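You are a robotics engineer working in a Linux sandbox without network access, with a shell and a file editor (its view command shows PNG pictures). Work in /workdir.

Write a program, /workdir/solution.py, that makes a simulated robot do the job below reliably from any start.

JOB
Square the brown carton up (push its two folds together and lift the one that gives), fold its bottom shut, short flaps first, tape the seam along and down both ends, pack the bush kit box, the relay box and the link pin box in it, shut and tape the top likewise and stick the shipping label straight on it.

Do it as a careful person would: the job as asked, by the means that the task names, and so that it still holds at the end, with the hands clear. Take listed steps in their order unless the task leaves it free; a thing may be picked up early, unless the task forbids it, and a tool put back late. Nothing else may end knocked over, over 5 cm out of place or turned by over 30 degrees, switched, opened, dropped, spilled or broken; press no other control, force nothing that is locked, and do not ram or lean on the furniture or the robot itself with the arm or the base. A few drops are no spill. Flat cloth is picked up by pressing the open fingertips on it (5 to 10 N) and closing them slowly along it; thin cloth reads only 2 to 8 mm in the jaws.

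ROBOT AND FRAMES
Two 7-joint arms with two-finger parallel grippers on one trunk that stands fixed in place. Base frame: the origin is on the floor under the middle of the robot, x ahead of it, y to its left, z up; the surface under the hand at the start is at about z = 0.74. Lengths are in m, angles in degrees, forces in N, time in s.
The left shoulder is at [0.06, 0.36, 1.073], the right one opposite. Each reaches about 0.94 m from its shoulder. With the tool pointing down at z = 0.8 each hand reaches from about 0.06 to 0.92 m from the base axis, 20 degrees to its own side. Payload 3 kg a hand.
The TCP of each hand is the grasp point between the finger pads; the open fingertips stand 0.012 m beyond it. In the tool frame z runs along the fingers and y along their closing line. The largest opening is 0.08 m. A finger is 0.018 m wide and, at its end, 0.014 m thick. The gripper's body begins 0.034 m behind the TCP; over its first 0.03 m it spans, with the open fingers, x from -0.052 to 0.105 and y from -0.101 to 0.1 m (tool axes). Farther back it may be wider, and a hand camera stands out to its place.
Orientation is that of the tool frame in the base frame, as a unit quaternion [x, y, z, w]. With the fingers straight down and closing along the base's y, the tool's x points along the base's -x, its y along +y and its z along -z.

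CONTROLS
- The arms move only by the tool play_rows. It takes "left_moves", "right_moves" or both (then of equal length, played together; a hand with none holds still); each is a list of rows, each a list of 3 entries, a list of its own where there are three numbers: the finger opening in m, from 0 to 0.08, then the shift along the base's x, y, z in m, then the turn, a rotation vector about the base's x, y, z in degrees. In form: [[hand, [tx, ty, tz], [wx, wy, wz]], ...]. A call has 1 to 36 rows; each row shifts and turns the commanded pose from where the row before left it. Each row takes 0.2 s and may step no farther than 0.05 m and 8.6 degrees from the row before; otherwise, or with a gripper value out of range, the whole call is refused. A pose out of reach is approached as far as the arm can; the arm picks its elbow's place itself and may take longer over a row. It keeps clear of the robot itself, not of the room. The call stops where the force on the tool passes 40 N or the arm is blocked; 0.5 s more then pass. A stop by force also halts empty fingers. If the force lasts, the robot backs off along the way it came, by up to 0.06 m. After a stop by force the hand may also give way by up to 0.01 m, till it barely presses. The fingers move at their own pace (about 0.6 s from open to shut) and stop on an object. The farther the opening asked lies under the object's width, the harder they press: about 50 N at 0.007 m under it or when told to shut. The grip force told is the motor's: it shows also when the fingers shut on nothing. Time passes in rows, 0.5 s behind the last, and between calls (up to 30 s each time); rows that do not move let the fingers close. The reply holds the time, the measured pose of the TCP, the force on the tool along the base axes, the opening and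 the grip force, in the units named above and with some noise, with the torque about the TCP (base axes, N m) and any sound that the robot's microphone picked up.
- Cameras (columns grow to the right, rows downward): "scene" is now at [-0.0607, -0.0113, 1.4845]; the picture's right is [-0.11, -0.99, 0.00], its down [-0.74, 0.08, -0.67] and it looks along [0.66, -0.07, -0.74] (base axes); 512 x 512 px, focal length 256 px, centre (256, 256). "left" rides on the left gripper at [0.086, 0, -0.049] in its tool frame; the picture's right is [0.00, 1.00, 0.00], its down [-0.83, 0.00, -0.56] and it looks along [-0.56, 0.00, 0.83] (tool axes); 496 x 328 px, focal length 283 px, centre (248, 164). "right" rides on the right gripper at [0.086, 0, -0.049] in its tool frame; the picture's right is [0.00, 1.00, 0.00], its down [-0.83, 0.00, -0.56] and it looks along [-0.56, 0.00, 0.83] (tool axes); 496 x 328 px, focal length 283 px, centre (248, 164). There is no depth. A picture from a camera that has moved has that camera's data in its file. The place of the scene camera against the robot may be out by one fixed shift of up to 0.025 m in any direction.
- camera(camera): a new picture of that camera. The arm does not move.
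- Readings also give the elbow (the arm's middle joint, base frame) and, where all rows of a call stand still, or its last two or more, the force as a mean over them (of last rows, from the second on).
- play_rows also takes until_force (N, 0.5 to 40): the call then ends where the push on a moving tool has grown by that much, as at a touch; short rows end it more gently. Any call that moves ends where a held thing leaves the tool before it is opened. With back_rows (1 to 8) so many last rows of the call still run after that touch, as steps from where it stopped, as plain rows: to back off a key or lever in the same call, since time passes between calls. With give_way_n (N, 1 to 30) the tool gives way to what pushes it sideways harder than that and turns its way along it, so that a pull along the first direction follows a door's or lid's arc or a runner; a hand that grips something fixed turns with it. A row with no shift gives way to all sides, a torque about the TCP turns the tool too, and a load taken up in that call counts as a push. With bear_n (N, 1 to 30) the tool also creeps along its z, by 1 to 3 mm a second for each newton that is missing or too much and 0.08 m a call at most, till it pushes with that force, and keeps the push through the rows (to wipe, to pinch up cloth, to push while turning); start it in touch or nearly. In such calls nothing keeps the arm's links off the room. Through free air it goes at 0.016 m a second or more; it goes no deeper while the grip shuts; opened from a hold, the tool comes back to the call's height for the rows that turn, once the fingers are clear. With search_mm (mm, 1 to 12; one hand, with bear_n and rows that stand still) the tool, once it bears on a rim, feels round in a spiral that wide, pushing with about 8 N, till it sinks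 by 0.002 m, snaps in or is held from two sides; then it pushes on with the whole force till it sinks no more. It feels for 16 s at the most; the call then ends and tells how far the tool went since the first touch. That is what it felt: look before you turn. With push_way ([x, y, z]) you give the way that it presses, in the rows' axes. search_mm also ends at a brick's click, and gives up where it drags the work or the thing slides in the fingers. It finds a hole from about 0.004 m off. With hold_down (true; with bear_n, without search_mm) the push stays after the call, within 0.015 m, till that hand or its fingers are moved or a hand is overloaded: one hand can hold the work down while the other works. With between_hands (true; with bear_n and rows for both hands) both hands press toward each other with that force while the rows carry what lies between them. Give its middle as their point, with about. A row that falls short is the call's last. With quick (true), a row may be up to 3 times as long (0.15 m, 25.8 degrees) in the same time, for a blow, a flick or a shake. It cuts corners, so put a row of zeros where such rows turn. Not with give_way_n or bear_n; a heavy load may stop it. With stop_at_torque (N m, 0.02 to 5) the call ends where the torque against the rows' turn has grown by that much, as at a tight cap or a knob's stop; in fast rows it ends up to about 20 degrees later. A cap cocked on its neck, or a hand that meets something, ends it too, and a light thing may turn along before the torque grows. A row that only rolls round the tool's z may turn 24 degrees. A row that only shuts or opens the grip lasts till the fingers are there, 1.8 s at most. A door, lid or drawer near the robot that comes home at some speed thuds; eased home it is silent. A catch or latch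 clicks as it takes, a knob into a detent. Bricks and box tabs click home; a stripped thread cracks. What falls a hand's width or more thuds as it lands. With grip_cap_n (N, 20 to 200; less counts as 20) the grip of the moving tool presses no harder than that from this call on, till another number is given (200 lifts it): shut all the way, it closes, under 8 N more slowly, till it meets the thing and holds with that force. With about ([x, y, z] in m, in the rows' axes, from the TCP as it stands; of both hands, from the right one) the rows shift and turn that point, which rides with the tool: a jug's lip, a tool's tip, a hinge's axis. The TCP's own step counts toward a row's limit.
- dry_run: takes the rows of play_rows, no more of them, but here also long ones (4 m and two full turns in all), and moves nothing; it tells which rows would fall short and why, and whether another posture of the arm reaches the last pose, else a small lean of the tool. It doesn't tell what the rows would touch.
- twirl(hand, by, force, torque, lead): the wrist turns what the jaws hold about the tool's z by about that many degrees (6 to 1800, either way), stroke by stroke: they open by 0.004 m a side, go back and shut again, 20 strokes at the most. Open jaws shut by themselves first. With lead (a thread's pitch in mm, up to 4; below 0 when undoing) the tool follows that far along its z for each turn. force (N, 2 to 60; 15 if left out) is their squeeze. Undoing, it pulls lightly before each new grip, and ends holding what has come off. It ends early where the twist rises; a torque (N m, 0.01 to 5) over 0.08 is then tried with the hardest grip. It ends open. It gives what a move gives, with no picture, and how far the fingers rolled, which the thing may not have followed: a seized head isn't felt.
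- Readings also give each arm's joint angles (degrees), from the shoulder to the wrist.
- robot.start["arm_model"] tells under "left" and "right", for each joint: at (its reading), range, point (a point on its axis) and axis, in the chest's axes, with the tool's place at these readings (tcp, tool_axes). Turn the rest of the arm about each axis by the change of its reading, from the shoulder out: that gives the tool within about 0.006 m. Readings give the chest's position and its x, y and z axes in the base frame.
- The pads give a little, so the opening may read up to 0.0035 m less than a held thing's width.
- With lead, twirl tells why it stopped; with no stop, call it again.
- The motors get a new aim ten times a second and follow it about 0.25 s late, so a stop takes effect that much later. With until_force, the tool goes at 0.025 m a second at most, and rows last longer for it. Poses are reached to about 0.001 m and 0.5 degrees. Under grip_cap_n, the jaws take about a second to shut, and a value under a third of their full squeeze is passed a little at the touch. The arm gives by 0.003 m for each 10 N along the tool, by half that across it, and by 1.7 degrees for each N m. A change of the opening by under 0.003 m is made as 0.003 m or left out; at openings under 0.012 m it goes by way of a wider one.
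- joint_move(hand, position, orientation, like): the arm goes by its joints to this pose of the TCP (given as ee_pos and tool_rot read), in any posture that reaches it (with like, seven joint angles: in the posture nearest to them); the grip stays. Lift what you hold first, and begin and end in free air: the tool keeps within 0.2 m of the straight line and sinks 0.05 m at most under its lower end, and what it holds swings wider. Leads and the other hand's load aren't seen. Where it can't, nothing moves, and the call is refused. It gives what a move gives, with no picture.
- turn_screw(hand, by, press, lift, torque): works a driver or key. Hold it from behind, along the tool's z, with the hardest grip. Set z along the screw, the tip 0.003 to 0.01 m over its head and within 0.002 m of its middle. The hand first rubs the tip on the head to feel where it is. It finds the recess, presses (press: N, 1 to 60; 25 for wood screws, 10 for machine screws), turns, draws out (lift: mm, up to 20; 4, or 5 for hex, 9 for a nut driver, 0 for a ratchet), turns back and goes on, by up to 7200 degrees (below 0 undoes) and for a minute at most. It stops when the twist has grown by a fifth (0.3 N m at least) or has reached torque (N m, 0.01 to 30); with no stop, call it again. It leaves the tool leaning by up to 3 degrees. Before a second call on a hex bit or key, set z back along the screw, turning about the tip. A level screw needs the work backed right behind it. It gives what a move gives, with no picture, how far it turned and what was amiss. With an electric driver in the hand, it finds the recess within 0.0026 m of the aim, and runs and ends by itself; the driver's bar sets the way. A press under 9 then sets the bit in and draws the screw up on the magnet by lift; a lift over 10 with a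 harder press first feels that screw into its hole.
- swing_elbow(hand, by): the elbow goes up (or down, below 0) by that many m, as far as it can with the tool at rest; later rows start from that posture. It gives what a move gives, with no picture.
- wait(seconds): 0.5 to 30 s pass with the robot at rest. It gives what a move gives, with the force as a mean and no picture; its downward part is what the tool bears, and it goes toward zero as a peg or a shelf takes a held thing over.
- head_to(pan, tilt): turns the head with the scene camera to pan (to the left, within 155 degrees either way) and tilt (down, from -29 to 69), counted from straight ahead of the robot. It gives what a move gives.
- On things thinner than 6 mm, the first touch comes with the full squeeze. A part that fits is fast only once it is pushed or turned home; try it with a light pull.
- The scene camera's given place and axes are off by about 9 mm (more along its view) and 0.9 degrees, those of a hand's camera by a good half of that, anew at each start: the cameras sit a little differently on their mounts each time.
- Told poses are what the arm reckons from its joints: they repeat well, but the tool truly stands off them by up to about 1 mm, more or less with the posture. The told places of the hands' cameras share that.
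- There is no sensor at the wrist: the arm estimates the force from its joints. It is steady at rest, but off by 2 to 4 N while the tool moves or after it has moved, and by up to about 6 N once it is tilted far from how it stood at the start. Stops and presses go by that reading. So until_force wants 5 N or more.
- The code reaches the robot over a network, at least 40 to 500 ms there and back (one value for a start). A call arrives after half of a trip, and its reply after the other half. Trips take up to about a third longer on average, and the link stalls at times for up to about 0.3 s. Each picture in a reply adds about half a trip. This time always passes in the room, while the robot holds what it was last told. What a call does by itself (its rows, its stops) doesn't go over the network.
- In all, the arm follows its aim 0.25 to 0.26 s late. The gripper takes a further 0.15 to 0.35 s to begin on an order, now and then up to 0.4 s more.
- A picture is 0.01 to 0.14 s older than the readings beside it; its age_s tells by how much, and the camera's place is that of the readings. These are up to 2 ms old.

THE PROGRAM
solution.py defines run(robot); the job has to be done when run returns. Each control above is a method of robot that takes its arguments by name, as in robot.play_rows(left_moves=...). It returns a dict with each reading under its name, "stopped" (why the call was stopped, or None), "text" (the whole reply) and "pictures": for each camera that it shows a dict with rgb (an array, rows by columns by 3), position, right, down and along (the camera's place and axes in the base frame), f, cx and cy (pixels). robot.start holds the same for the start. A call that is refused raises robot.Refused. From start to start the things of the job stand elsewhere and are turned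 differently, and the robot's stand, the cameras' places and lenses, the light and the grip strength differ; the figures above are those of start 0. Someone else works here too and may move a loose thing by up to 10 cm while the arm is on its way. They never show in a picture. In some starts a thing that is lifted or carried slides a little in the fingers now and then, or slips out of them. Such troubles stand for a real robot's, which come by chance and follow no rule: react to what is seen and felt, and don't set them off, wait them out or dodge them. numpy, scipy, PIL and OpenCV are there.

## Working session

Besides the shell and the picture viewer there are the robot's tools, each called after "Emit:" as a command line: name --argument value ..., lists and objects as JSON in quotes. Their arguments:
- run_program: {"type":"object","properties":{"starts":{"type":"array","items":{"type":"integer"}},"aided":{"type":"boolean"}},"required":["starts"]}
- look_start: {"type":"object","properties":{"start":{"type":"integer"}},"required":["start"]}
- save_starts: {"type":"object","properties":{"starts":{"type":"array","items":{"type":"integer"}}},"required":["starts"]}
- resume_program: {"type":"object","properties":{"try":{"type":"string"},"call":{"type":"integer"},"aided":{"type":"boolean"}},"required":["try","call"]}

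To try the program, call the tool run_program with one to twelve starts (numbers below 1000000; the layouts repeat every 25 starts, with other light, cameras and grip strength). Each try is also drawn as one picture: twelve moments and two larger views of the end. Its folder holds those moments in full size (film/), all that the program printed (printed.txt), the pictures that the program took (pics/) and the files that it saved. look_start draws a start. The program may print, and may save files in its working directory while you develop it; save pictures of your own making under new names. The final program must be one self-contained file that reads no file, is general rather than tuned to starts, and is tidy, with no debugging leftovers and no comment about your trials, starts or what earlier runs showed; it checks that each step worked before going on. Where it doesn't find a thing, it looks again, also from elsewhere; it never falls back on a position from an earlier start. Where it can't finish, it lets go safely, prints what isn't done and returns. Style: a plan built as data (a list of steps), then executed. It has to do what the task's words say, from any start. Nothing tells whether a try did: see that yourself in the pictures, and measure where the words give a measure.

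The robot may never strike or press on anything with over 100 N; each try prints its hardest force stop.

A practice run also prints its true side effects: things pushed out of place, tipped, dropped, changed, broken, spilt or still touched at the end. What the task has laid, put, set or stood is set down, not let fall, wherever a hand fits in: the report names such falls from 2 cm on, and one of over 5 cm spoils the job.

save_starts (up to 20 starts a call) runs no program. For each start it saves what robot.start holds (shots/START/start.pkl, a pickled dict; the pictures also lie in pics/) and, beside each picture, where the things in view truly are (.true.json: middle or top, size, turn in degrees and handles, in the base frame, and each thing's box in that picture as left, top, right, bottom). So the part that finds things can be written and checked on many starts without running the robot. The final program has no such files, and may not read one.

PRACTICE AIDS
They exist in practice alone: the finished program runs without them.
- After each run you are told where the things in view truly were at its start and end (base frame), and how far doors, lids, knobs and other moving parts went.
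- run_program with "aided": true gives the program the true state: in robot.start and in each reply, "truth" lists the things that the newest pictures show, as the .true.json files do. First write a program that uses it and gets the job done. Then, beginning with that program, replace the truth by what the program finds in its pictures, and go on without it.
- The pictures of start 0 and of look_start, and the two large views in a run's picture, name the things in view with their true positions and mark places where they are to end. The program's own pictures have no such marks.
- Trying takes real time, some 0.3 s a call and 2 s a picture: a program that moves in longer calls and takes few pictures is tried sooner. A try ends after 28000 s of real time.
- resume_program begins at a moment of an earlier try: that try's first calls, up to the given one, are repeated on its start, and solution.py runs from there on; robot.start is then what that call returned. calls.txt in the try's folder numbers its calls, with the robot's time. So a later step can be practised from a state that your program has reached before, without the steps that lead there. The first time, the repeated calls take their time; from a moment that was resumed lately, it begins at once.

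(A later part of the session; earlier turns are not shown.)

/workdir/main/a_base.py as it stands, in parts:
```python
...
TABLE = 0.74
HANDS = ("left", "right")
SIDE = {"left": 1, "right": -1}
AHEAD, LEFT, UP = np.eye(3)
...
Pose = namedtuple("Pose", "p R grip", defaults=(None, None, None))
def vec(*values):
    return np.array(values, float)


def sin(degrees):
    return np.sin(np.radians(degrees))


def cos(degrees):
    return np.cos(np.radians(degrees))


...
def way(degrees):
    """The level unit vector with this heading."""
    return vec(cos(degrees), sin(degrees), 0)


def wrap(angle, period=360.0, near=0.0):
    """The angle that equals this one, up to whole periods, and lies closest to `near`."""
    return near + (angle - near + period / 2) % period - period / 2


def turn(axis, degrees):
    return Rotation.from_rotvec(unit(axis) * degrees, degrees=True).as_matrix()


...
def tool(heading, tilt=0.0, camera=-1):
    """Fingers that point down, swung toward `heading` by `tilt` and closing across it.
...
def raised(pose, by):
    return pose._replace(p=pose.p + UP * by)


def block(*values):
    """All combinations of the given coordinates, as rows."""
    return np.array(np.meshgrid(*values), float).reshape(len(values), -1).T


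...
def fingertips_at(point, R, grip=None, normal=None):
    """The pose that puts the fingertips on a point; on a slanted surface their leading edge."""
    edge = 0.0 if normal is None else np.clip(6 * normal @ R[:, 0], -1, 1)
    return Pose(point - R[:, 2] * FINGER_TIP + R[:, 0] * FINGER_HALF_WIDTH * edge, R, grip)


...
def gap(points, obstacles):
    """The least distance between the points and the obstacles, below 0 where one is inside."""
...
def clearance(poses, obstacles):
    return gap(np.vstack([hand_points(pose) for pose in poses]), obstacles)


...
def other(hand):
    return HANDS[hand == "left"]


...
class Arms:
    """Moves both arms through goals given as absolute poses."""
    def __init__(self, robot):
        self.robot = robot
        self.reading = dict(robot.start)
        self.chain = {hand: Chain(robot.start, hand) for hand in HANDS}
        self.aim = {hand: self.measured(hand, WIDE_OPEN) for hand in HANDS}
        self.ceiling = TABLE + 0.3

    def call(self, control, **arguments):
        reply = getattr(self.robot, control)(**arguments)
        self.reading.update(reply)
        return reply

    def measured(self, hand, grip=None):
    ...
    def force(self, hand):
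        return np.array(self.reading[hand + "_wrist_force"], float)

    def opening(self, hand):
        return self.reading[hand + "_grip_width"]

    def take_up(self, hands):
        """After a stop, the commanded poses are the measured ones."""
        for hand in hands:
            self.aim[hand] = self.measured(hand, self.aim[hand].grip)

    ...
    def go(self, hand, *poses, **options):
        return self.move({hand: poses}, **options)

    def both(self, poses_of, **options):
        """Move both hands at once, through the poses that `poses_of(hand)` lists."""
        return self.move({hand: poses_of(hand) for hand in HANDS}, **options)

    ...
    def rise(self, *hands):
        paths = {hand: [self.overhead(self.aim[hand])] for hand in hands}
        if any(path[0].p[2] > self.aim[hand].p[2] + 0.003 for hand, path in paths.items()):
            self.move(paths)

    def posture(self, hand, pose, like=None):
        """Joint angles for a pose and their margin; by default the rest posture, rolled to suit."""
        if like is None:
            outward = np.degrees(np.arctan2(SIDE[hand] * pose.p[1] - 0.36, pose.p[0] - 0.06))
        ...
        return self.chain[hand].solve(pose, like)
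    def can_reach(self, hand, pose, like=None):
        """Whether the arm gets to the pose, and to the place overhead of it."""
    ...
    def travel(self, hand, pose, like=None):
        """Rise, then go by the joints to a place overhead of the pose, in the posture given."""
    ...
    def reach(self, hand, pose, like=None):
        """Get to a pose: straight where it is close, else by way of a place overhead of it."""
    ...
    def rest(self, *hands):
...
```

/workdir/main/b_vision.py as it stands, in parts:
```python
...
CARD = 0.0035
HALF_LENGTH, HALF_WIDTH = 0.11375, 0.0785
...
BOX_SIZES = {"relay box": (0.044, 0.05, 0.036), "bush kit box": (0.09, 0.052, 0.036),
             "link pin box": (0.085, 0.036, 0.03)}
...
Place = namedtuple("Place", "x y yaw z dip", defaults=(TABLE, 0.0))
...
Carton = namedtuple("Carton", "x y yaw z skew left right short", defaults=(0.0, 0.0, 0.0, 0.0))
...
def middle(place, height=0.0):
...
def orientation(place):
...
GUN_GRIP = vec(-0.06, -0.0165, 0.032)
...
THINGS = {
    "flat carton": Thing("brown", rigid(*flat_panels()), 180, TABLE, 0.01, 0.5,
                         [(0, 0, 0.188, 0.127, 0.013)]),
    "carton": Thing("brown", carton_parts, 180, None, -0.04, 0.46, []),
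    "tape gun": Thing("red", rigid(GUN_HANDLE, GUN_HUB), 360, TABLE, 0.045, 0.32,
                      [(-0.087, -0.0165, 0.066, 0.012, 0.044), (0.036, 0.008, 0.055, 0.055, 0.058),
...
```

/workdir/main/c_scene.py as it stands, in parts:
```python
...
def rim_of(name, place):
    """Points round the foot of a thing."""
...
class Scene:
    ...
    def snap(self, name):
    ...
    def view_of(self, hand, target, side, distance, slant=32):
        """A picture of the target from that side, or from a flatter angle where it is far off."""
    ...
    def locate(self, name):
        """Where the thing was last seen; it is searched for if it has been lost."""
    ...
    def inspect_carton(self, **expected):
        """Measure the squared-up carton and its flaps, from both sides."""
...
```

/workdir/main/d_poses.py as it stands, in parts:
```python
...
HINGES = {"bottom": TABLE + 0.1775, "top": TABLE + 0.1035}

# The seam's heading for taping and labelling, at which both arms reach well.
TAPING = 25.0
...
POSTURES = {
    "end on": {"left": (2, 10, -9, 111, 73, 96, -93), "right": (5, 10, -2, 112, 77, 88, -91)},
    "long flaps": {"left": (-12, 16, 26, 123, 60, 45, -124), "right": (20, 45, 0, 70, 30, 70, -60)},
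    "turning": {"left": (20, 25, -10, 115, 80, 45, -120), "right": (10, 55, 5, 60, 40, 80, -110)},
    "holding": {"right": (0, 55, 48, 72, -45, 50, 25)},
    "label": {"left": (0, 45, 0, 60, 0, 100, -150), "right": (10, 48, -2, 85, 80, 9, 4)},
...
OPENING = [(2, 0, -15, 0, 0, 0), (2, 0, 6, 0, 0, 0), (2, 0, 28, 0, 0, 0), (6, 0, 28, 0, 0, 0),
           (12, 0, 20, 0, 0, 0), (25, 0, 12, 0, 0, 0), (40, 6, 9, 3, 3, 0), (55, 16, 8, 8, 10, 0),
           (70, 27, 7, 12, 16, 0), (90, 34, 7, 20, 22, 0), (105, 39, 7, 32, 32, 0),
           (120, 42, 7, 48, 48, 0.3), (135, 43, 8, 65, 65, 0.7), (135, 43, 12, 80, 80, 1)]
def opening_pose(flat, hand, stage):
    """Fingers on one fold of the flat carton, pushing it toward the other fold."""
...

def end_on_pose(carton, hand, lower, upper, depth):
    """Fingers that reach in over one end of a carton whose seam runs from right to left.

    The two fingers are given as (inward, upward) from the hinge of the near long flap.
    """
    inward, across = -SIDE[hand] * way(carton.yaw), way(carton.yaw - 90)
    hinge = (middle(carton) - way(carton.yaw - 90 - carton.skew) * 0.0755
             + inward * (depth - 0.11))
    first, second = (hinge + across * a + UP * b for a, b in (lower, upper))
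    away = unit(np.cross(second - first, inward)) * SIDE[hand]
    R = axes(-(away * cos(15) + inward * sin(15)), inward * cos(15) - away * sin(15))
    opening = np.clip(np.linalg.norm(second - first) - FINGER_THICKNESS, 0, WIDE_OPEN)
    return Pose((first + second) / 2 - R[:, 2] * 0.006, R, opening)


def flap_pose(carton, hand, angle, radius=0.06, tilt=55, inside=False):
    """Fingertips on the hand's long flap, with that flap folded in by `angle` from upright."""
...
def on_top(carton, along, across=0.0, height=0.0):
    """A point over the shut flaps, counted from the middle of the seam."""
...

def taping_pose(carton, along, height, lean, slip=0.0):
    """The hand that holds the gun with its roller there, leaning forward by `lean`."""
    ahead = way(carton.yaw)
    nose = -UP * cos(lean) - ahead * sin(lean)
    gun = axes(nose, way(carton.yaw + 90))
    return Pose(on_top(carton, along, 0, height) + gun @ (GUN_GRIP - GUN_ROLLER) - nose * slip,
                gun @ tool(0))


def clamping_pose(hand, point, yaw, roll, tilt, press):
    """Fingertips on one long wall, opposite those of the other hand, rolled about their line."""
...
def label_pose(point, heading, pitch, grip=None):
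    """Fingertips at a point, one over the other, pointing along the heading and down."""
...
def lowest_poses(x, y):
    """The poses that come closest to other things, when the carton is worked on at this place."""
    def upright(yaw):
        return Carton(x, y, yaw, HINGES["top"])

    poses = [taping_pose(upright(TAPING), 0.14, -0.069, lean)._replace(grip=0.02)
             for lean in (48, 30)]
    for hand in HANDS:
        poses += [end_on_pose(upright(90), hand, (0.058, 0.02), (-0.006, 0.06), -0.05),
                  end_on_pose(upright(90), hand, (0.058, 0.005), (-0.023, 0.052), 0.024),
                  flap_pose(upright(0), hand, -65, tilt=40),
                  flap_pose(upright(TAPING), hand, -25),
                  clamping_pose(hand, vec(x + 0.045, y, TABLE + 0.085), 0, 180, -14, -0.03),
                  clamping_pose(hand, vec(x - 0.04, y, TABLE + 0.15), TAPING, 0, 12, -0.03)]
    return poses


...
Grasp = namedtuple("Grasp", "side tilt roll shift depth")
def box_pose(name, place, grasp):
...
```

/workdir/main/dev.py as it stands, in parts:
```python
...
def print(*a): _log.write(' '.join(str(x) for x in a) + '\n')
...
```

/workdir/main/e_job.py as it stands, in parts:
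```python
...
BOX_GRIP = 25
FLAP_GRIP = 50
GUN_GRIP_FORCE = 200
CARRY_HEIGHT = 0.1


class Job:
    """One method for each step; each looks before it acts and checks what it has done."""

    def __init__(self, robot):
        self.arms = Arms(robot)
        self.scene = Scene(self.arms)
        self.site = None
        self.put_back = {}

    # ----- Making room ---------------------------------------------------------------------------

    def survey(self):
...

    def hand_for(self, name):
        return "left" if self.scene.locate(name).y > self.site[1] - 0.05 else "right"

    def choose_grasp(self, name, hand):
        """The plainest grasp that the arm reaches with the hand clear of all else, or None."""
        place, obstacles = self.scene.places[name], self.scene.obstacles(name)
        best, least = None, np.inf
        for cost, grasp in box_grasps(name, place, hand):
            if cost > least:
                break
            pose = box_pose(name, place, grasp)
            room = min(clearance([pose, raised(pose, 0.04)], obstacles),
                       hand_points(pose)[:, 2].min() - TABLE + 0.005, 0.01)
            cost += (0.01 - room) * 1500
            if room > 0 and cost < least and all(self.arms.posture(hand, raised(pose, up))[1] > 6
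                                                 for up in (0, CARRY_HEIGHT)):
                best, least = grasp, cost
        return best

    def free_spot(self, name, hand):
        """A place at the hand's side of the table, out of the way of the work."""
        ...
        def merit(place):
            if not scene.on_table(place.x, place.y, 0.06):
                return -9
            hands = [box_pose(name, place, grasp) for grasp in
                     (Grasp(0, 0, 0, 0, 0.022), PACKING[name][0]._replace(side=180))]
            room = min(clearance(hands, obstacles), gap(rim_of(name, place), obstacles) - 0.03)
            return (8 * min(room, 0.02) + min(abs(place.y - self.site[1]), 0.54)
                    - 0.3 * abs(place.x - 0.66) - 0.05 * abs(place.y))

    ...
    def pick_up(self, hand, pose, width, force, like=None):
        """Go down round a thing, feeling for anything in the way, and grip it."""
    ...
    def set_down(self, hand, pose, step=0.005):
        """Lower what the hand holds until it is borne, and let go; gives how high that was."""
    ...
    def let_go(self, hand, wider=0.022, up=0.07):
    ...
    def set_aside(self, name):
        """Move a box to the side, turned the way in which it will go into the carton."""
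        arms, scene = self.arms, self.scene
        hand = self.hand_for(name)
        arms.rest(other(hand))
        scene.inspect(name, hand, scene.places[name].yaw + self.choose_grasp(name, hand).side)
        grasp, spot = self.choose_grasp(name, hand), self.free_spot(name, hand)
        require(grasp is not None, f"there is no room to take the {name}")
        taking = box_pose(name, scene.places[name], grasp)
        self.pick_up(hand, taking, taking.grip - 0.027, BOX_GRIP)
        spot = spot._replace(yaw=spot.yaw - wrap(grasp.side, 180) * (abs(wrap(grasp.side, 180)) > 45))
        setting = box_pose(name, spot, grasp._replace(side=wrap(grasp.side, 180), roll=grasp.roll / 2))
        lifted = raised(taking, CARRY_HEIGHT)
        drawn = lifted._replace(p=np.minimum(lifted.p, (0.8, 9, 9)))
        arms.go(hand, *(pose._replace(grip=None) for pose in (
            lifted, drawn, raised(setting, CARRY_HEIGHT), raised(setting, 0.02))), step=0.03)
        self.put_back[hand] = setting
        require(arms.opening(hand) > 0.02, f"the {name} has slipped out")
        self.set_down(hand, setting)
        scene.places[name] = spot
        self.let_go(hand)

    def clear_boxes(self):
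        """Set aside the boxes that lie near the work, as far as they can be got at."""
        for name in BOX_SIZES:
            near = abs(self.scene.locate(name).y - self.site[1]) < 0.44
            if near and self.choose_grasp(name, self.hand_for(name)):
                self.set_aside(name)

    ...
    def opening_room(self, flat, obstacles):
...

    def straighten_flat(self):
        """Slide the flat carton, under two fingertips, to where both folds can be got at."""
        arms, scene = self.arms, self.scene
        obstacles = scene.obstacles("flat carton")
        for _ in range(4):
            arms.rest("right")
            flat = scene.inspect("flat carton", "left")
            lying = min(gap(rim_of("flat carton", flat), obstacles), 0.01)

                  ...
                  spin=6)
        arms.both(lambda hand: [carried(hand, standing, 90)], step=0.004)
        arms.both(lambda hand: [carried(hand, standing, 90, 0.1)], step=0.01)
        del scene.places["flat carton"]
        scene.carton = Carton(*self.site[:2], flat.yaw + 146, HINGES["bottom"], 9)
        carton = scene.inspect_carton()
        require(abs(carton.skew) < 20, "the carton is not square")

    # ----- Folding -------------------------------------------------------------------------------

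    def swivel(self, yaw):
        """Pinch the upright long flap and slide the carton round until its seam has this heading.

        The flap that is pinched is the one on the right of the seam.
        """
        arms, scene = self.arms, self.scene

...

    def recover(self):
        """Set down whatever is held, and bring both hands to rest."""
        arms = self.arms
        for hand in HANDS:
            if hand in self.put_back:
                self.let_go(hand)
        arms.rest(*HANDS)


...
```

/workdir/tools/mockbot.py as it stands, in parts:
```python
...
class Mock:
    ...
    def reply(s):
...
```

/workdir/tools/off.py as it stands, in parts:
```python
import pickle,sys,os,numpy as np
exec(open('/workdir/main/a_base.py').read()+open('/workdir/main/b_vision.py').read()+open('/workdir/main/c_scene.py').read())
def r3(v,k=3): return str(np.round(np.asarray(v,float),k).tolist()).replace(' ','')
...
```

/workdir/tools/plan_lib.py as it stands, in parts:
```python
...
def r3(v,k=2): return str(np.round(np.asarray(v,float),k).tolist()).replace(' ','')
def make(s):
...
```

```bash
cd /workdir && python - <<'E'
p='main/d_poses.py'; s=open(p).read()
s=s.replace('''def end_on_pose(''','''def standing_pose(flat, hand, point, roll, apart=0.0):
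    """The hand while the opened carton is carried to a point and rolled onto its top flaps."""
    left, right = (opening_pose(flat, side, OPENING[-1]).p for side in HANDS)
    frame = turn(UP, (-90 - flat.yaw) * roll / 90) @ turn(way(flat.yaw), -roll)
    offset = ((left - right) / 2 - way(flat.yaw) * apart) * SIDE[hand]
    R = tool(flat.yaw + 90 - 90 * SIDE[hand], 80 + 10 * min(roll / 45, 1))
    return Pose(point + frame @ offset, frame @ R, 0.04)


def end_on_pose(''')
s=s.replace('''def taping_pose(''','''def pressing_pose(point, heading, tilt, grip):
    return fingertips_at(point, tool(heading, tilt), grip, UP)


# The right hand presses both long flaps down and turns aside to make room for the gun:
# its heading from the seam's, its tilt, its height over the shut flaps and its opening.
HOLDING = [(0, 20, 0.075, 0.08), (0, 20, 0.03, 0.08), (0, 20, 0.015, 0.06), (0, 20, 0.005, 0.04),
           (0, 20, -0.002, 0.025), (30, 25, -0.002, 0.025), (55, 28, -0.002, 0.04),
           (76, 30, -0.002, 0.06), (76, 45, -0.003, 0.06), (72, 45, -0.003, 0.054)]

# The way of the gun's roller: along the seam, over the shut flaps, and the gun's lean.
STROKE = {
    "near end": [(-0.135, -0.066, -15), (-0.12, -0.066, -15), (-0.12, -0.004, -15),
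                 (-0.116, 0.006, -15), (-0.112, 0.013, -15), (-0.108, 0.02, -15),
                 (-0.1, 0.02, -15), (-0.099, 0.013, -15), (-0.085, 0.012, -15)],
    "seam": [(-0.03, 0.012, 0), (0.03, 0.012, 15), (0.08, 0.012, 35)],
    "far end": [(0.11, 0.012, 48), (0.117, 0.009, 48), (0.121, 0.003, 48), (0.121, -0.005, 48),
                (0.121, -0.069, 48)],
    "cut": [(0.121, -0.069, 40), (0.1266, -0.069, 26)],
}


def taping_pose(''')
s=s.replace('''        poses += [end_on_pose(upright(90), hand, (0.058, 0.02)''','''        poses += [standing_pose(Place(x, y, -90), hand, vec(x, y, STANDING), 90, 0.075),
                  end_on_pose(upright(90), hand, (0.058, 0.02)''')
s=s.replace('''# The seam's heading for taping''','''# The height at which the hands hold the carton when it first stands.
STANDING = TABLE + 0.133

# The seam's heading for taping''')
open(p,'w').write(s)

p='main/a_base.py'; s=open(p).read()
s=s.replace('''        self.ceiling = TABLE + 0.3
''','''        self.ceiling = TABLE + 0.3
        self.heard = ""
''').replace('''        self.reading.update(reply)
        return reply''','''        self.reading.update(reply)
        self.heard += "".join(line for line in reply["text"].splitlines() if "heard" in line)
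        return reply''')
open(p,'w').write(s)

p='main/e_job.py'; s=open(p).read()
i=s.index('    def hand_for'); j=s.index('    def choose_grasp'); s=s[:i]+s[j:]
s=s.replace('def choose_grasp(self, name, hand):','def choose_grasp(self, name):').replace('''        place, obstacles = self.scene.places[name], self.scene.obstacles(name)
        best''','''        place, obstacles = self.scene.locate(name), self.scene.obstacles(name)
        hand = PACKING[name].hand
        best''')
s=s.replace('PACKING[name][0]._replace(side=180)','PACKING[name].grasp._replace(side=180)')
s=s.replace('''        hand = self.hand_for(name)
        arms.rest(other(hand))
        scene.inspect(name, hand, scene.places[name].yaw + self.choose_grasp(name, hand).side)
        grasp, spot = self.choose_grasp(name, hand), self.free_spot(name, hand)
''','''        hand, grasp = PACKING[name].hand, self.choose_grasp(name)
        arms.rest(other(hand))
        scene.inspect(name, hand, scene.places[name].yaw + grasp.side if grasp else 180)
        grasp, spot = self.choose_grasp(name), self.free_spot(name, hand)
''').replace('self.choose_grasp(name, self.hand_for(name))','self.choose_grasp(name)')
i=s.index('    def straighten_flat'); j=s.index('    # ----- Folding')
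s=s[:i]+'''    def slide_flat(self):
        """Slide the flat carton, under two fingertips, to where both folds can be got at."""
        arms, scene, name = self.arms, self.scene, "flat carton"
        obstacles = scene.obstacles(name)
        boxes = scene.obstacles(name, "tape gun", "label")[len(scene.obstacles(*THINGS)):]
        arms.rest("right")
        for slides_left in (3, 2, 1, 0):
            flat = scene.inspect(name, "left")
            lying = min(gap(rim_of(name, flat), obstacles), 0.005)

            def merit(goal):
                rims = [rim_of(name, Place(*values)) for values in np.linspace(flat, goal, 5)[1:]]
                return (min(self.opening_room(goal, obstacles), 0.02)
                        + min(gap(np.vstack(rims), obstacles) - lying, 0)
                        + 0.3 * min(gap(rims[-1], boxes), 0.05)
                        - 0.03 * np.linalg.norm(middle(goal) - middle(flat)))

            spots = block(np.arange(scene.near + 0.1, 0.76, 0.015), np.arange(-0.16, 0.17, 0.015))
            goal = max((flat._replace(x=x, y=y) for x, y in spots), key=merit)
            if merit(flat) > merit(goal) - 0.006 or not slides_left:
                break
            arms.reach("left", pressing_pose(middle(flat, 0.035), flat.yaw, 0, 0.07))
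            arms.go("left", raised(arms.aim["left"], -0.03), step=0.005, until_force=8)
            arms.go("left", Pose(arms.aim["left"].p + middle(goal) - middle(flat)), step=0.008,
                    least=4, bear_n=12)
            arms.take_up(["left"])
            arms.go("left", raised(arms.aim["left"], 0.05))
            scene.places[name] = goal
        require(self.opening_room(flat, obstacles) > -0.003, "there is no room to open the carton")

    def square_up(self):
        """Push the folds together, follow the one that rises, and stand the carton bottom up."""
        arms, scene = self.arms, self.scene
        flat = scene.places["flat carton"]
        for hand in HANDS:
            arms.travel(hand, opening_pose(flat, hand, OPENING[0]))
        arms.both(lambda hand: [raised(opening_pose(flat, hand, OPENING[0]), 0.03)])
        require(not arms.both(lambda hand: [opening_pose(flat, hand, OPENING[0])], step=0.01,
                              until_force=12), "the fingers met something")
        arms.both(lambda hand: [opening_pose(flat, hand, stage) for stage in OPENING[1:]], least=4)
        lifted = (arms.aim["left"].p + arms.aim["right"].p) / 2 + UP * 0.06
        high, standing = vec(*self.site[:2], lifted[2]), vec(*self.site[:2], STANDING)
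        carried = [(lifted, 0), ((lifted + high) / 2, 45), (high, 90), (standing + UP * 0.012, 90)]
        arms.both(lambda hand: [standing_pose(flat, hand, *stage) for stage in carried], spin=6)
        arms.both(lambda hand: [standing_pose(flat, hand, standing, 90)], step=0.004)
        arms.both(lambda hand: [standing_pose(flat, hand, standing, 90, 0.075),
                                standing_pose(flat, hand, standing + UP * 0.05, 90, 0.11)],
                  step=0.01)
        del scene.places["flat carton"]
        scene.carton = Carton(*self.site[:2], 56, HINGES["bottom"], 9)
        carton = scene.inspect_carton()
        require(abs(carton.skew) < 20, "the carton is not square")

'''+s[j:]
i=s.index('    def recover')
s=s[:i]+'''    # ----- Taping --------------------------------------------------------------------------------

    def take_gun(self):
        arms = self.arms
        arms.rest("right")
        gun = self.scene.inspect("tape gun", "left")
        pose = Pose(middle(gun) + orientation(gun) @ GUN_GRIP, tool(gun.yaw), 0.06)
        self.pick_up("left", pose, 0.02, GUN_GRIP_FORCE)
        arms.go("left", raised(arms.aim["left"], 0.03), step=0.01)
        arms.rise("left")

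    def return_gun(self):
        arms, pose = self.arms, self.put_back["left"]._replace(grip=None)
        arms.go("left", raised(pose, 0.3), raised(pose, 0.025))
        self.set_down("left", pose)
        self.let_go("left", 0.04)

    def tape(self):
        """Hold the flaps shut and run the gun up one end, along the seam and down the other."""
        arms, carton = self.arms, self.scene.carton
        aside = way(carton.yaw + 90)

        def clear(along, height, lean, by):
            pose = taping_pose(carton, along, height, lean)
            return pose._replace(p=pose.p + aside * by)

        def roll(part):
            arms.go("left", *(taping_pose(carton, *stage) for stage in STROKE[part]), step=0.005,
                    spin=2.5)

        self.take_gun()
        arms.go("left", clear(-0.16, 0.1, -10, 0.15))
        holding = [pressing_pose(on_top(carton, 0.05, 0, height), carton.yaw + heading, tilt, grip)
                   for heading, tilt, height, grip in HOLDING]
        arms.reach("right", holding[0], POSTURES["holding"]["right"])
        arms.go("right", *holding[1:], step=0.005, spin=5, ramp=True)
        arms.go("left", clear(-0.165, 0.03, -12, 0.05), clear(-0.15, -0.066, -15, 0))
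        arms.heard = ""
        roll("near end")
        behind = pressing_pose(on_top(carton, -0.02, -0.045, -0.004), carton.yaw + 80, 45, 0.06)
        arms.go("right", raised(arms.aim["right"], 0.02), step=0.005)
        arms.go("right", Pose(arms.aim["right"].p + UP * 0.01 - aside * 0.1, behind.R))
        roll("seam")
        arms.go("right", raised(behind, 0.034))
        arms.go("right", behind, step=0.01)
        roll("far end")
        roll("cut")
        require("rip" in arms.heard, "no tape came off the roll")
        require("snap" in arms.heard, "the tape is not cut")
        arms.go("left", taping_pose(carton, 0.15, -0.065, 26), step=0.008)
        arms.go("left", taping_pose(carton, 0.155, 0.04, 26), step=0.025)
        arms.go("right", raised(behind, 0.05))
        arms.rest("right")
        arms.go("left", clear(0.05, 0.1, 0, 0.08))
        self.return_gun()
        carton = self.scene.inspect_carton(left=90, right=90, short=90)
        require(min(carton.left, carton.right) > 80, "the tape does not hold the flaps")

    # ----- Turning over and packing --------------------------------------------------------------

    def turn_over(self):
        """Clamp the carton between the hands and tip it forward, a quarter turn at a time."""
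        arms, scene = self.arms, self.scene
        carton, (x, y, _) = scene.carton, self.site
        half_height = (carton.z + CARD / 2 - TABLE) / 2

        def clamp(*stages, **options):
            arms.both(lambda hand: [clamping_pose(hand, *stage) for stage in stages], **options)

        def tip(offset, halves, roll, tilts):
            stages = []
            for angle in range(0, 91, 15):
                height = halves[0] * sin(angle) + halves[1] * cos(angle) + 0.015
                point = vec(x, y, TABLE + height) + turn(LEFT, angle) @ offset
                stages.append((point, 0, roll + angle, np.interp(angle, (0, 90), tilts), CLAMP))
            clamp(*stages, step=0.02, spin=6)
            clamp((point - UP * 0.015, 0, roll + 90, tilts[1], CLAMP),
                  (point - UP * 0.015, 0, roll + 90, tilts[1], -0.008), step=0.004)
            return point - UP * 0.015

        first = on_top(carton, -0.045, 0, -0.028)
        for hand in HANDS:
            arms.travel(hand, clamping_pose(hand, first, carton.yaw, 0, 30, -0.04),
                        POSTURES["turning"][hand])
        clamp((first + UP * 0.08, carton.yaw, 0, 20, -0.03), (first, carton.yaw, 0, 12, -0.015))
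        clamp((first, carton.yaw, 0, 12, CLAMP), (first + UP * 0.015, carton.yaw, 0, 12, CLAMP),
              step=0.005)
        require(self.clamped(), "the carton is not between the hands")
        offset = vec(-0.045, 0, first[2] - TABLE - half_height)
        point = tip(offset, (HALF_LENGTH, half_height), 0, (12, 0))
        second = vec(x + 0.004, y, point[2])
        clamp((second, 0, 90, 0, -0.008), step=0.02)
        clamp((second, 0, 90, 0, CLAMP), step=0.005)
        point = tip(vec(0.004, 0, 0.045), (half_height, HALF_LENGTH), 90, (0, -14))
        clamp((point + UP * 0.02, 0, 180, -14, -0.03), (point + UP * 0.2, 0, 180, -14, -0.08))
        scene.carton = Carton(x, y, 0, HINGES["top"])
        scene.inspect_carton()

    def clamped(self):
        return (self.arms.force("left") - self.arms.force("right"))[1] > 10

    def spread_flaps(self):
        """Bend both long flaps out, so that a hand fits in between them."""
        arms, scene = self.arms, self.scene
        carton = scene.carton

        def inside(hand, angle):
            return flap_pose(carton, hand, angle, 0.058, 20, inside=True)

        start = {"left": max(carton.left, 0) + 10, "right": max(carton.right, 0) + 10}
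        for hand in HANDS:
            arms.travel(hand, inside(hand, start[hand]), POSTURES["long flaps"][hand])
        arms.both(lambda hand: [raised(inside(hand, start[hand]), 0.04), inside(hand, start[hand])],
                  step=0.025)
        arms.both(lambda hand: [inside(hand, angle)
                                for angle in (-15, -30, -45, -60, -80, -100, -80, -60, -40)],
                  step=0.01)
        arms.both(lambda hand: [raised(arms.aim[hand], 0.1)], step=0.03)
        carton = scene.inspect_carton(left=-30, right=-30)
        require(max(carton.left, carton.right) < -15, "the long flaps have sprung back")

    def packing_grasp(self, name):
        """The grasp for lowering a box into the carton, or None if it lies badly for that."""
        hand, grasp = PACKING[name][:2]
        place = self.scene.places[name]
        grasp = grasp._replace(side=wrap(-90 * SIDE[hand] - place.yaw) // 180 * 0
                               + 180 * round((-90 * SIDE[hand] - place.yaw) / 180))
        pose = box_pose(name, place, grasp)
        fits = (abs(wrap(place.yaw - 90, 180)) < 45 and self.arms.can_reach(hand, pose)
                and clearance([pose], self.scene.obstacles(name)) > 0.004)
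        return grasp if fits else None

    def pack(self, name):
        """Lower a box to its place in the middle of the carton, lying across it."""
        arms, scene = self.arms, self.scene
        hand, _, across, support = PACKING[name]
        arms.rest(other(hand))
        for moves_left in (2, 1, 0):
            place = scene.inspect(name, hand, -90 * SIDE[hand])
            grasp = self.packing_grasp(name)
            if grasp:
                break
            require(moves_left, f"the {name} lies badly")
            self.set_aside(name)
        carton = scene.carton
        heading = carton.yaw - 90 * SIDE[hand]
        goal = Place(*(middle(carton) + way(heading) * across)[:2], heading - grasp.side,
                     TABLE + 2 * CARD + support)
        taking, setting = (box_pose(name, spot, grasp) for spot in (place, goal))
        self.pick_up(hand, taking, BOX_SIZES[name][1], BOX_GRIP)
        arms.go(hand, *(Pose(vec(*pose.p[:2], 0.98), pose.R) for pose in (taking, setting)))
        scene.snap(hand)
        arms.go(hand, raised(setting, 0.1)._replace(grip=None), step=0.02)
        self.put_back[hand] = setting
        require(abs(self.set_down(hand, setting)) < 0.008, f"the {name} does not go down")
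        del scene.places[name]
        self.let_go(hand, 0.012, 0.2)
        scene.snap(hand)

    def raise_flaps(self):
        """Push the spread long flaps back up."""
        arms, scene = self.arms, self.scene
        carton = scene.carton

        def outside(hand, angle):
            return flap_pose(carton, hand, angle, tilt=42)

        for hand in HANDS:
            arms.travel(hand, outside(hand, -65), POSTURES["long flaps"][hand])
        arms.both(lambda hand: [outside(hand, -65)])
        arms.both(lambda hand: [outside(hand, angle) for angle in (-45, -25, -5, 10, -10, -25)],
                  step=0.01)
        arms.both(lambda hand: [raised(arms.aim[hand], 0.06)])
        carton = scene.inspect_carton(yaw=carton.yaw + 180, left=-7, right=-7)
        require(min(carton.left, carton.right) > -20, "the long flaps have sprung back")

    # ----- Labelling -----------------------------------------------------------------------------

    def take_label(self):
        arms = self.arms
        arms.rest("left")
        label = self.scene.inspect("label", "right")

        def at(along, height, grip=None):
            return label_pose(middle(label, height) + way(label.yaw) * (along - 0.042), label.yaw,
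                              45, grip)

        arms.reach("right", at(-0.05, 0.03, 0.03), POSTURES["label"]["right"])
        arms.go("right", at(-0.04, 0.006), at(0, 0.006), step=0.008)
        arms.grasp("right", FLAP_GRIP)
        arms.go("right", at(-0.02, 0.011), at(-0.05, 0.021), at(-0.1, 0.036), at(-0.11, 0.086),
                step=0.005)
        self.scene.snap("right")

    def stick_label(self):
        """Lay the label on the top beside the tape, far end first, and press it down all along."""
        arms, scene = self.arms, self.scene
        carton = scene.carton

        def laying(along, height, pitch, grip=None):
            return label_pose(on_top(carton, along, LABEL_ACROSS, height), carton.yaw, pitch, grip)

        def pressing(along, height):
            return pressing_pose(on_top(carton, along, LABEL_ACROSS, height), carton.yaw + 180, 15,
                                 0.025)

        self.take_label()
        arms.go("right", raised(arms.aim["right"], 0.08), laying(-0.02, 0.11, 45))
        scene.snap("right")
        arms.go("right", *(laying(*stage) for stage in LAYING), step=0.005, spin=3)
        arms.reach("left", pressing(0.05, 0.03), POSTURES["label"]["left"])
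        arms.go("left", pressing(0.05, -0.004), step=0.005)
        arms.go("right", Pose(grip=0.012))
        arms.go("right", laying(-0.07, 0.02, 45), laying(-0.1, 0.04, 45), step=0.005)
        arms.rest("right")
        for along in (0.025, 0, -0.02, -0.038):
            arms.go("left", raised(arms.aim["left"], 0.016), pressing(along, 0.012),
                    pressing(along, -0.004), step=0.006)
        arms.go("left", pressing(-0.038, 0.05))
        scene.view_of("left", on_top(carton, 0, LABEL_ACROSS), 120, 0.24)

    def recover(self):
        """Set down whatever is held, and bring both hands to rest."""
        arms = self.arms
        for hand in HANDS:
            if hand in self.put_back:
                self.let_go(hand)
        arms.rest(*HANDS)


# ---------------------------------------------------------------------------------------------
# The plan
# ---------------------------------------------------------------------------------------------

Step = namedtuple("Step", "goal action arguments", defaults=((),))


def closing(face):
    return [
        Step("turn the carton's ends to the hands", Job.swivel, (90,)),
        Step(f"fold the short {face} flaps", Job.fold_short_flaps),
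        Step("turn the carton for taping", Job.swivel, (TAPING,)),
        Step(f"fold the long {face} flaps", Job.fold_long_flaps),
        Step(f"tape the {face}", Job.tape),
    ]


PLAN = [
    Step("find the things", Job.survey),
    Step("move the boxes out of the way", Job.clear_boxes),
    Step("make room round the flat carton", Job.slide_flat),
    Step("move the boxes that it hemmed in", Job.clear_boxes),
    Step("square the carton up", Job.square_up),
    *closing("bottom"),
    Step("turn the carton over", Job.turn_over),
    Step("spread the top flaps", Job.spread_flaps),
    *(Step(f"pack the {name}", Job.pack, (name,)) for name in PACKING),
    Step("raise the top flaps", Job.raise_flaps),
    *closing("top"),
    Step("stick the label on", Job.stick_label),
]
'''
s=s.replace('''CARRY_HEIGHT = 0.1
''','''CARRY_HEIGHT = 0.1
CLAMP = 0.007
LABEL_ACROSS = -0.036

# The held end of the label on its way down: along the seam, over the top, and the fingers' pitch.
LAYING = [(-0.022, 0.075, 35), (-0.022, 0.06, 35), (-0.027, 0.045, 38), (-0.03, 0.03, 42),
          (-0.033, 0.018, 45)]

# Which hand packs a box, how it holds it, how far beyond the seam it goes, and what lies under it.
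Packing = namedtuple("Packing", "hand grasp across support")
PACKING = {"relay box": Packing("left", Grasp(0, 30, 0, -0.018, 0.013), 0.0495, 0.0),
           "bush kit box": Packing("right", Grasp(0, 30, 0, -0.002, 0.013), 0.026, 0.0),
           "link pin box": Packing("left", Grasp(0, 0, 0, 0, 0.013), -0.02, 0.036)}
''')
s=s.replace('''wrap(-90 * SIDE[hand] - place.yaw) // 180 * 0
                               + 180 * round''','180 * round')
open(p,'w').write(s)
E
cat > tools/dry.py <<'E'
"""Runs the plan on the kinematic mock with vision stubbed out: catches coding errors and reach problems."""
exec(open('/workdir/tools/plan_lib.py').read())
from mockbot import Mock
s=int(sys.argv[1]); j=make(s); sc=j.scene; m=Mock(s,verbose=False); j.arms=sc.arms=Arms(m)
def require(c,t):
    if not c and 'grip' not in t and 'slipped' not in t: print('   (',t,')')
sc.snap=lambda n:None
def inspect(name,hand,side=180):
    sc.view_of(hand,middle(sc.places[name],THINGS[name].height),side,THINGS[name].distance); return sc.places[name]
sc.inspect=inspect
def fit(v,t,g,d,*a,**k): return g,1.0
for i,st in enumerate(PLAN[1:],1):
    print(i,st.goal,m.n,'t%d'%m.t); st.action(j,*st.arguments)
print(m.n,m.t)
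E
python tools/dry.py 0
```

```text
1 move the boxes out of the way 0 t0
2 make room round the flat carton 32 t65
3 move the boxes that it hemmed in 35 t71
4 square the carton up 35 t71
5 turn the carton's ends to the hands 49 t115
   ( the flap is not in the fingers )
6 fold the short bottom flaps 62 t141
7 turn the carton for taping 74 t176
   ( the flap is not in the fingers )
8 fold the long bottom flaps 87 t202
9 tape the bottom 97 t228
112 l m15 e0 z0.98 [3,-4,30,137,138,53,16] gap -0.001 hand/hand <<<
   ( no tape came off the roll )
   ( the tape is not cut )
10 turn the carton over 135 t335
   ( the carton is not between the hands )
11 spread the top flaps 151 t377
12 pack the relay box 159 t398
13 pack the bush kit box 170 t425
14 pack the link pin box 182 t454
190 l m 3 e0 z0.86 [27,29,-2,92,1,60,115]  <<<
191 l m 3 e0 z0.96 [28,34,-3,94,2,52,115]  <<<
192 l m 4 e0 z0.86 [33,44,-8,94,8,42,111]  <<<
15 raise the top flaps 194 t482
16 turn the carton's ends to the hands 205 t509
   ( the flap is not in the fingers )
17 fold the short top flaps 218 t537
18 turn the carton for taping 230 t574
   ( the flap is not in the fingers )
19 fold the long top flaps 243 t600
20 tape the top 253 t627
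268 l m15 e0 z0.91 [8,5,24,138,140,58,6] gap -0.001 hand/hand <<<
   ( no tape came off the roll )
   ( the tape is not cut )
21 stick the label on 291 t735
302 r m 0 e21 z0.89 [24,39,16,116,39,-25,55]  <<<
303 l m15 e5 z1.01 [20,63,14,21,-1,106,-128] gap 0.019 hand/hand <<<
304 l m 0 e110 z0.85 [24,90,13,6,-2,105,-131] gap -0.078 fore/hand <<<
305 l m 0 e139 z0.80 [24,95,13,6,-2,104,-131] gap -0.099 fore/hand <<<
306 r m 8 e0 z0.89 [24,39,16,116,39,-25,55] gap -0.099 fore/hand <<<
307 r m 2 e0 z0.89 [17,30,23,132,35,-30,60] gap -0.096 fore/hand <<<
308 r m 8 e0 z0.95 [117,14,-82,132,43,3,64] gap -0.037 fore/hand <<<
310 l m 0 e275 z0.74 [28,99,12,6,-1,117,-130]  <<<
311 l m 0 e294 z0.74 [29,99,10,6,2,122,-128]  <<<
312 l m 0 e306 z0.74 [30,99,8,6,4,126,-125]  <<<
313 l m 0 e314 z0.74 [31,99,6,6,7,129,-123]  <<<
314 l m 0 e349 z0.75 [30,99,6,6,8,136,-121]  <<<
315 l m 0 e445 z0.75 [30,94,7,6,10,146,-118]  <<<
317 806.2000000000248
```

```bash
cd /workdir && cat > /tmp/d3.py <<'E'
exec(open('/workdir/tools/plan_lib.py').read())
j=make(0); print(np.degrees(j.arms.chain['left'].low).round(),np.degrees(j.arms.chain['left'].high).round())
for site in ((.68,.04),(.67,-.02),(.64,.04),(.67,.12)):
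    c=Carton(*site,25,HINGES['top'])
    for hd,t in ((180,15),(200,15),(215,15),(200,10)):
        q,m=j.arms.posture('left',pressing_pose(on_top(c,.05,-.036,0),25+hd,t,.025),POSTURES['label']['left']); print(site,hd,t,'m%d'%m,r3(q,0))
E
python /tmp/d3.py; tools/B last=9 v=4,9
```

```text
[-164.  -99. -164.    6. -164.  -33. -209.] [164.  99. 164. 174. 164. 179. 119.]
(0.68, 0.04) 180 15 m37 [19.0,61.0,8.0,53.0,4.0,76.0,-132.0]
(0.68, 0.04) 200 15 m42 [20.0,57.0,6.0,62.0,9.0,68.0,-116.0]
(0.68, 0.04) 215 15 m45 [20.0,54.0,4.0,68.0,13.0,61.0,-103.0]
(0.68, 0.04) 200 10 m44 [21.0,55.0,5.0,66.0,6.0,64.0,-114.0]
(0.67, -0.02) 180 15 m27 [24.0,71.0,9.0,35.0,3.0,83.0,-128.0]
(0.67, -0.02) 200 15 m36 [24.0,62.0,7.0,52.0,9.0,71.0,-111.0]
(0.67, -0.02) 215 15 m40 [25.0,58.0,5.0,60.0,12.0,63.0,-98.0]
(0.67, -0.02) 200 10 m38 [26.0,60.0,5.0,56.0,5.0,67.0,-109.0]
(0.64, 0.04) 180 15 m48 [19.0,51.0,9.0,72.0,5.0,67.0,-132.0]
(0.64, 0.04) 200 15 m51 [20.0,48.0,7.0,78.0,10.0,60.0,-116.0]
(0.64, 0.04) 215 15 m53 [21.0,46.0,5.0,82.0,14.0,54.0,-104.0]
(0.64, 0.04) 200 10 m52 [22.0,47.0,6.0,80.0,6.0,57.0,-113.0]
(0.67, 0.12) 180 15 m48 [13.0,50.0,7.0,72.0,5.0,69.0,-139.0]
(0.67, 0.12) 200 15 m51 [14.0,48.0,6.0,78.0,10.0,62.0,-123.0]
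(0.67, 0.12) 215 15 m53 [15.0,46.0,4.0,82.0,14.0,57.0,-110.0]
(0.67, 0.12) 200 10 m53 [16.0,46.0,4.0,81.0,7.0,58.0,-120.0]
```

Emit:
run_program --starts '[4]' --aided true

```text
start 4: the program ran to its end; ended at 356 s after 163 calls; force stops 1, the hardest at 49 N; side effects: parcel back bottom is still touched; parcel front bottom is still touched; picture: runs/058_start4/film.png
truly, at the start (base frame, m): brown carton middle [0.74, 0.127, 0.742], turned -90.0 degrees; bush kit box middle [0.668, -0.238, 0.758], turned -120.0 degrees; brown carton inside top [0.695, 0.127, 0.818], turned -90.0 degrees; relay box middle [0.574, 0.24, 0.758], turned 89.0 degrees; link pin box middle [0.898, 0.127, 0.755], turned 98.0 degrees; shipping label middle [0.8, -0.292, 0.815], turned -70.0 degrees; brown carton right bottom flap middle [0.656, -0.058, 0.744], turned to -0.0 degrees (shut 90.0, open 0.0); label feeder middle [0.824, -0.284, 0.777], turned -70.0 degrees; brown carton back bottom flap middle [0.652, -0.023, 0.751], turned to 0.0 degrees (shut 90.0, open 0.0); brown carton right wall middle [0.741, -0.058, 0.744], turned to 2.0 degrees (shut 90.0, open 0.0); brown carton back wall middle [0.741, -0.022, 0.751], turned to 178.0 degrees (shut 90.0, open 0.0); brown carton left bottom flap middle [0.655, 0.162, 0.748], turned to 0.0 degrees (shut 90.0, open 0.0); brown carton right top flap middle [0.826, -0.057, 0.744], turned to -0.0 degrees (shut 90.0, open 0.0); brown carton front bottom flap middle [0.651, 0.127, 0.742], turned to 0.0 degrees (shut 90.0, open 0.0); brown carton back top flap middle [0.829, -0.022, 0.751], turned to 0.0 degrees (shut 90.0, open 0.0); brown carton left wall middle [0.739, 0.163, 0.748], turned to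 2.0 degrees (shut 90.0, open 0.0)
truly, at the end (base frame, m): brown carton middle [0.633, 0.102, 0.866], turned -155.0 degrees; bush kit box middle [0.66, -0.509, 0.758], turned -90.0 degrees; brown carton inside top [0.666, 0.033, 0.911], turned -155.0 degrees; relay box middle [0.66, 0.585, 0.758], turned 0.0 degrees; link pin box middle [0.761, 0.6, 0.755], turned 90.0 degrees; shipping label middle [0.8, -0.292, 0.815], turned -70.0 degrees; brown carton front bottom flap middle [0.64, 0.088, 0.952], turned to 24.5 degrees (shut 90.0, open 0.0); brown carton back bottom flap middle [0.693, -0.033, 0.955], turned to 8.9 degrees (shut 90.0, open 0.0); brown carton back wall middle [0.695, -0.038, 0.866], turned to 91.3 degrees (shut 90.0, open 0.0); brown carton left bottom flap middle [0.731, 0.064, 0.916], turned to 85.7 degrees (shut 90.0, open 0.0); brown carton right bottom flap middle [0.597, 0.0, 0.92], turned to 80.5 degrees (shut 90.0, open 0.0); brown carton left wall middle [0.766, 0.079, 0.866], turned to 88.7 degrees (shut 90.0, open 0.0); brown carton right wall middle [0.563, -0.015, 0.866], turned to 88.7 degrees (shut 90.0, open 0.0); brown carton front top flap middle [0.633, 0.102, 0.778], turned to 0.3 degrees (shut 90.0, open 0.0); brown carton left top flap middle [0.766, 0.079, 0.782], turned to 0.0 degrees (shut 90.0, open 0.0); brown carton right top flap middle [0.563, -0.015, 0.782], turned to -0.0 degrees (shut 90.0, open 0.0)
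truly, parts that move: brown carton right bottom flap turns from 90 (shut) to 0 (open) degrees: -0 at the start, -0 to 91.4 on the way, 80.5 at the end; brown carton back bottom flap turns from 90 (shut) to 0 (open) degrees: 0 at the start, -1.4 to 9.1 on the way, 8.9 at the end; brown carton right wall turns from 90 (shut) to 0 (open) degrees: 2 at the start, 2 to 135 on the way, 88.7 at the end; brown carton back wall turns from 90 (shut) to 0 (open) degrees: 178 at the start, 45 to 178 on the way, 91.3 at the end; brown carton left bottom flap turns from 90 (shut) to 0 (open) degrees: 0 at the start, 0 to 88.5 on the way, 85.7 at the end; brown carton right top flap turns from 90 (shut) to 0 (open) degrees: -0 at the start, -0 to -0 on the way, -0 at the end; brown carton front bottom flap turns from 90 (shut) to 0 (open) degrees: 0 at the start, -1.5 to 27 on the way, 24.5 at the end; brown carton back top flap turns from 90 (shut) to 0 (open) degrees: 0 at the start, 0 to 1.6 on the way, 1 at the end
```

```bash
cd /workdir && W=200 tools/L 90 | tail -n +11
```

```text
   site [0.66,0.04] table [0.525,0.7,-0.6] [0.98,-0.11,0.36]
[1] move the boxes out of the way #37 t70 real 57
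   fit relay box [0.573,0.24] -1.0 q1.00 err -0.9 -0.0 -0.0
   fit bush kit box [0.668,-0.239] 60.4 q0.93 err 0.2 -1.0 0.4
[2] make room round the flat carton #59 t120 real 112
   fit flat carton [0.74,0.055] -89.5 q0.96 err -0.3 3.2 0.5
   fit flat carton [0.692,0.049] -89.8 q0.92 err -1.0 2.3 0.2
[3] move the boxes that it hemmed in #73 t153 real 145
   fit link pin box [0.897,0.127] -81.4 q0.87 err -0.8 0.3 0.6
[4] square the carton up #83 t187 real 186
   #84 play l [0.759,0.628,1.06] F[1,1,0] g0.059 q[-34,43,12,59,13,81,-118]
   #85 join l [0.684,0.252,1.052] F[1,2,1] g0.059 q[7,16,3,101,-1,64,-79]
   #86 join r [0.684,-0.153,1.052] F[1,0,2] g0.076 q[12,20,8,94,-3,66,-70]
   #87 play l [0.684,0.251,0.783] F[0,1,0] g0.041 q[7,40,3,107,-4,34,-77] r [0.684,-0.153,0.784] F[0,0,0] g0.040 q[12,43,6,100,-7,37,-68]
   #88 play l [0.683,0.252,0.753] F[1,1,2] g0.041 q[7,43,3,106,-4,31,-77] r [0.685,-0.153,0.754] F[0,0,1] g0.040 q[13,47,6,99,-8,35,-67]
   #89 play l [0.683,0.204,0.873] F[1,2,-2] g0.041 q[-7,31,19,109,16,38,-93] r [0.685,-0.076,0.869] F[0,-2,2] g0.040 q[1,38,22,102,12,37,-81]
   #90 play l [0.686,0.191,0.9] F[0,16,-2] g0.041 q[-38,52,44,103,56,61,-135] r [0.688,0.004,0.89] F[-1,-14,0] g0.040 q[-28,70,61,96,46,36,-128]
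   #91 play l [0.668,0.133,0.885] F[2,15,1] g0.041 q[-31,55,40,103,69,66,-54] r [0.657,-0.052,0.884] F[-1,-14,-1] g0.040 q[-34,64,54,104,63,50,-53]
   #92 play l [0.667,0.132,0.876] F[1,16,8] g0.041 q[-31,56,40,102,68,66,-55] r [0.658,-0.053,0.873] F[-3,-16,2] g0.040 q[-33,66,54,103,62,50,-54]
   #93 play l [0.665,0.235,0.922] F[1,0,-3] g0.041 q[-40,48,37,105,64,76,-50] r [0.655,-0.155,0.922] F[-1,0,1] g0.040 q[-45,56,53,109,59,60,-49]
   #94 play l [0.665,0.235,1.143] F[1,1,-2] g0.041 q[-47,24,45,107,73,84,-33] r [0.655,-0.155,1.144] F[0,0,2] g0.040 q[-57,33,69,111,68,67,-32]
   #95 join l [0.556,0.188,1.207] F[2,1,0] g0.041 q[10,-9,8,110,4,76,-38]
   #96 play l [0.556,0.188,1.207] F[1,0,0] g0.080 q[10,-9,8,110,4,76,-38]
   #98 join r [0.556,-0.108,1.207] F[0,1,2] g0.040 q[14,-4,12,104,3,76,-30]
   #99 play r [0.556,-0.108,1.207] F[-1,1,2] g0.080 q[14,-4,12,104,3,76,-30]
   fit carton [0.6708,0.045] 51.4 z0.917 [-9,1,2,2] q0.74 | true [0.663,0.034,0.911] -130 b:0,0,0,0 t:0,0,0,0 w98
[5] turn the carton's ends to the hands #100 t232 real 251
   fit carton [0.662,0.0556] 90.3 z0.917 [5,0,3,4] q0.83 | true [0.661,0.063,0.911] -90 b:0,0,0,0 t:0,0,0,0 w84
   fit carton [0.6616,0.0449] 90.3 z0.917 [9,0,2,4] q0.82 | true [0.661,0.057,0.911] -90 b:0,0,0,0 t:0,0,0,0 w80
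[6] fold the short bottom flaps #130 t285 real 301
   fit carton [0.673,0.0571] 89.9 z0.917 [1,25,1,72] q0.61 | true [0.673,0.058,0.911] -90 b:23,-1,85,80 t:-1,1,0,0 w88
[7] turn the carton for taping #144 t320 real 337
   fit carton [0.6601,0.0385] 25.5 z0.917 [3,25,2,86] q0.61 | true [0.661,0.038,0.911] -155 b:22,0,85,79 t:0,1,0,0 w88
[8] fold the long bottom flaps #159 t345 real 363
   #163 STOP stopped in row 11 (left hand): the force on the tool passed its limit at 49 N (the reading [-1,6,0] [1,-3,3]
   TROUBLE #163 stopped in row 11 (left hand): the force on the tool passed its limit at 49 N (the readings are from after the stop); the commanded pose is now the measured one @ fold_long_flaps:1313,
end #163 t356 real 373
```

```bash
cd /workdir && ls runs/058_start4 runs/058_start4/film; sed -n 160,164p runs/058_start4/calls.txt; grep -n "def \|^    [a-z]" src/ex2[0-3].py | grep -i -n "long\|flap" | cut -c1-260 | head -30
```

```text
runs/058_start4:
calls.txt
film
film.png
log.txt
pics
printed.txt
shots.pkl
solution.py
state0.pkl
state1.pkl
state2.pkl
state3.pkl
state4.pkl
state5.pkl
state6.pkl
state7.pkl
state8.pkl

runs/058_start4/film:
00_0s.png
01_13s.png
02_33s.png
03_61s.png
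04_79s.png
05_96s.png
06_124s.png
07_148s.png
08_194s.png
09_248s.png
10_297s.png
11_356s.png
160 348.1 s joint_move
161 351.0 s joint_move
162 353.0 s play_rows
163 356.0 s play_rows
```

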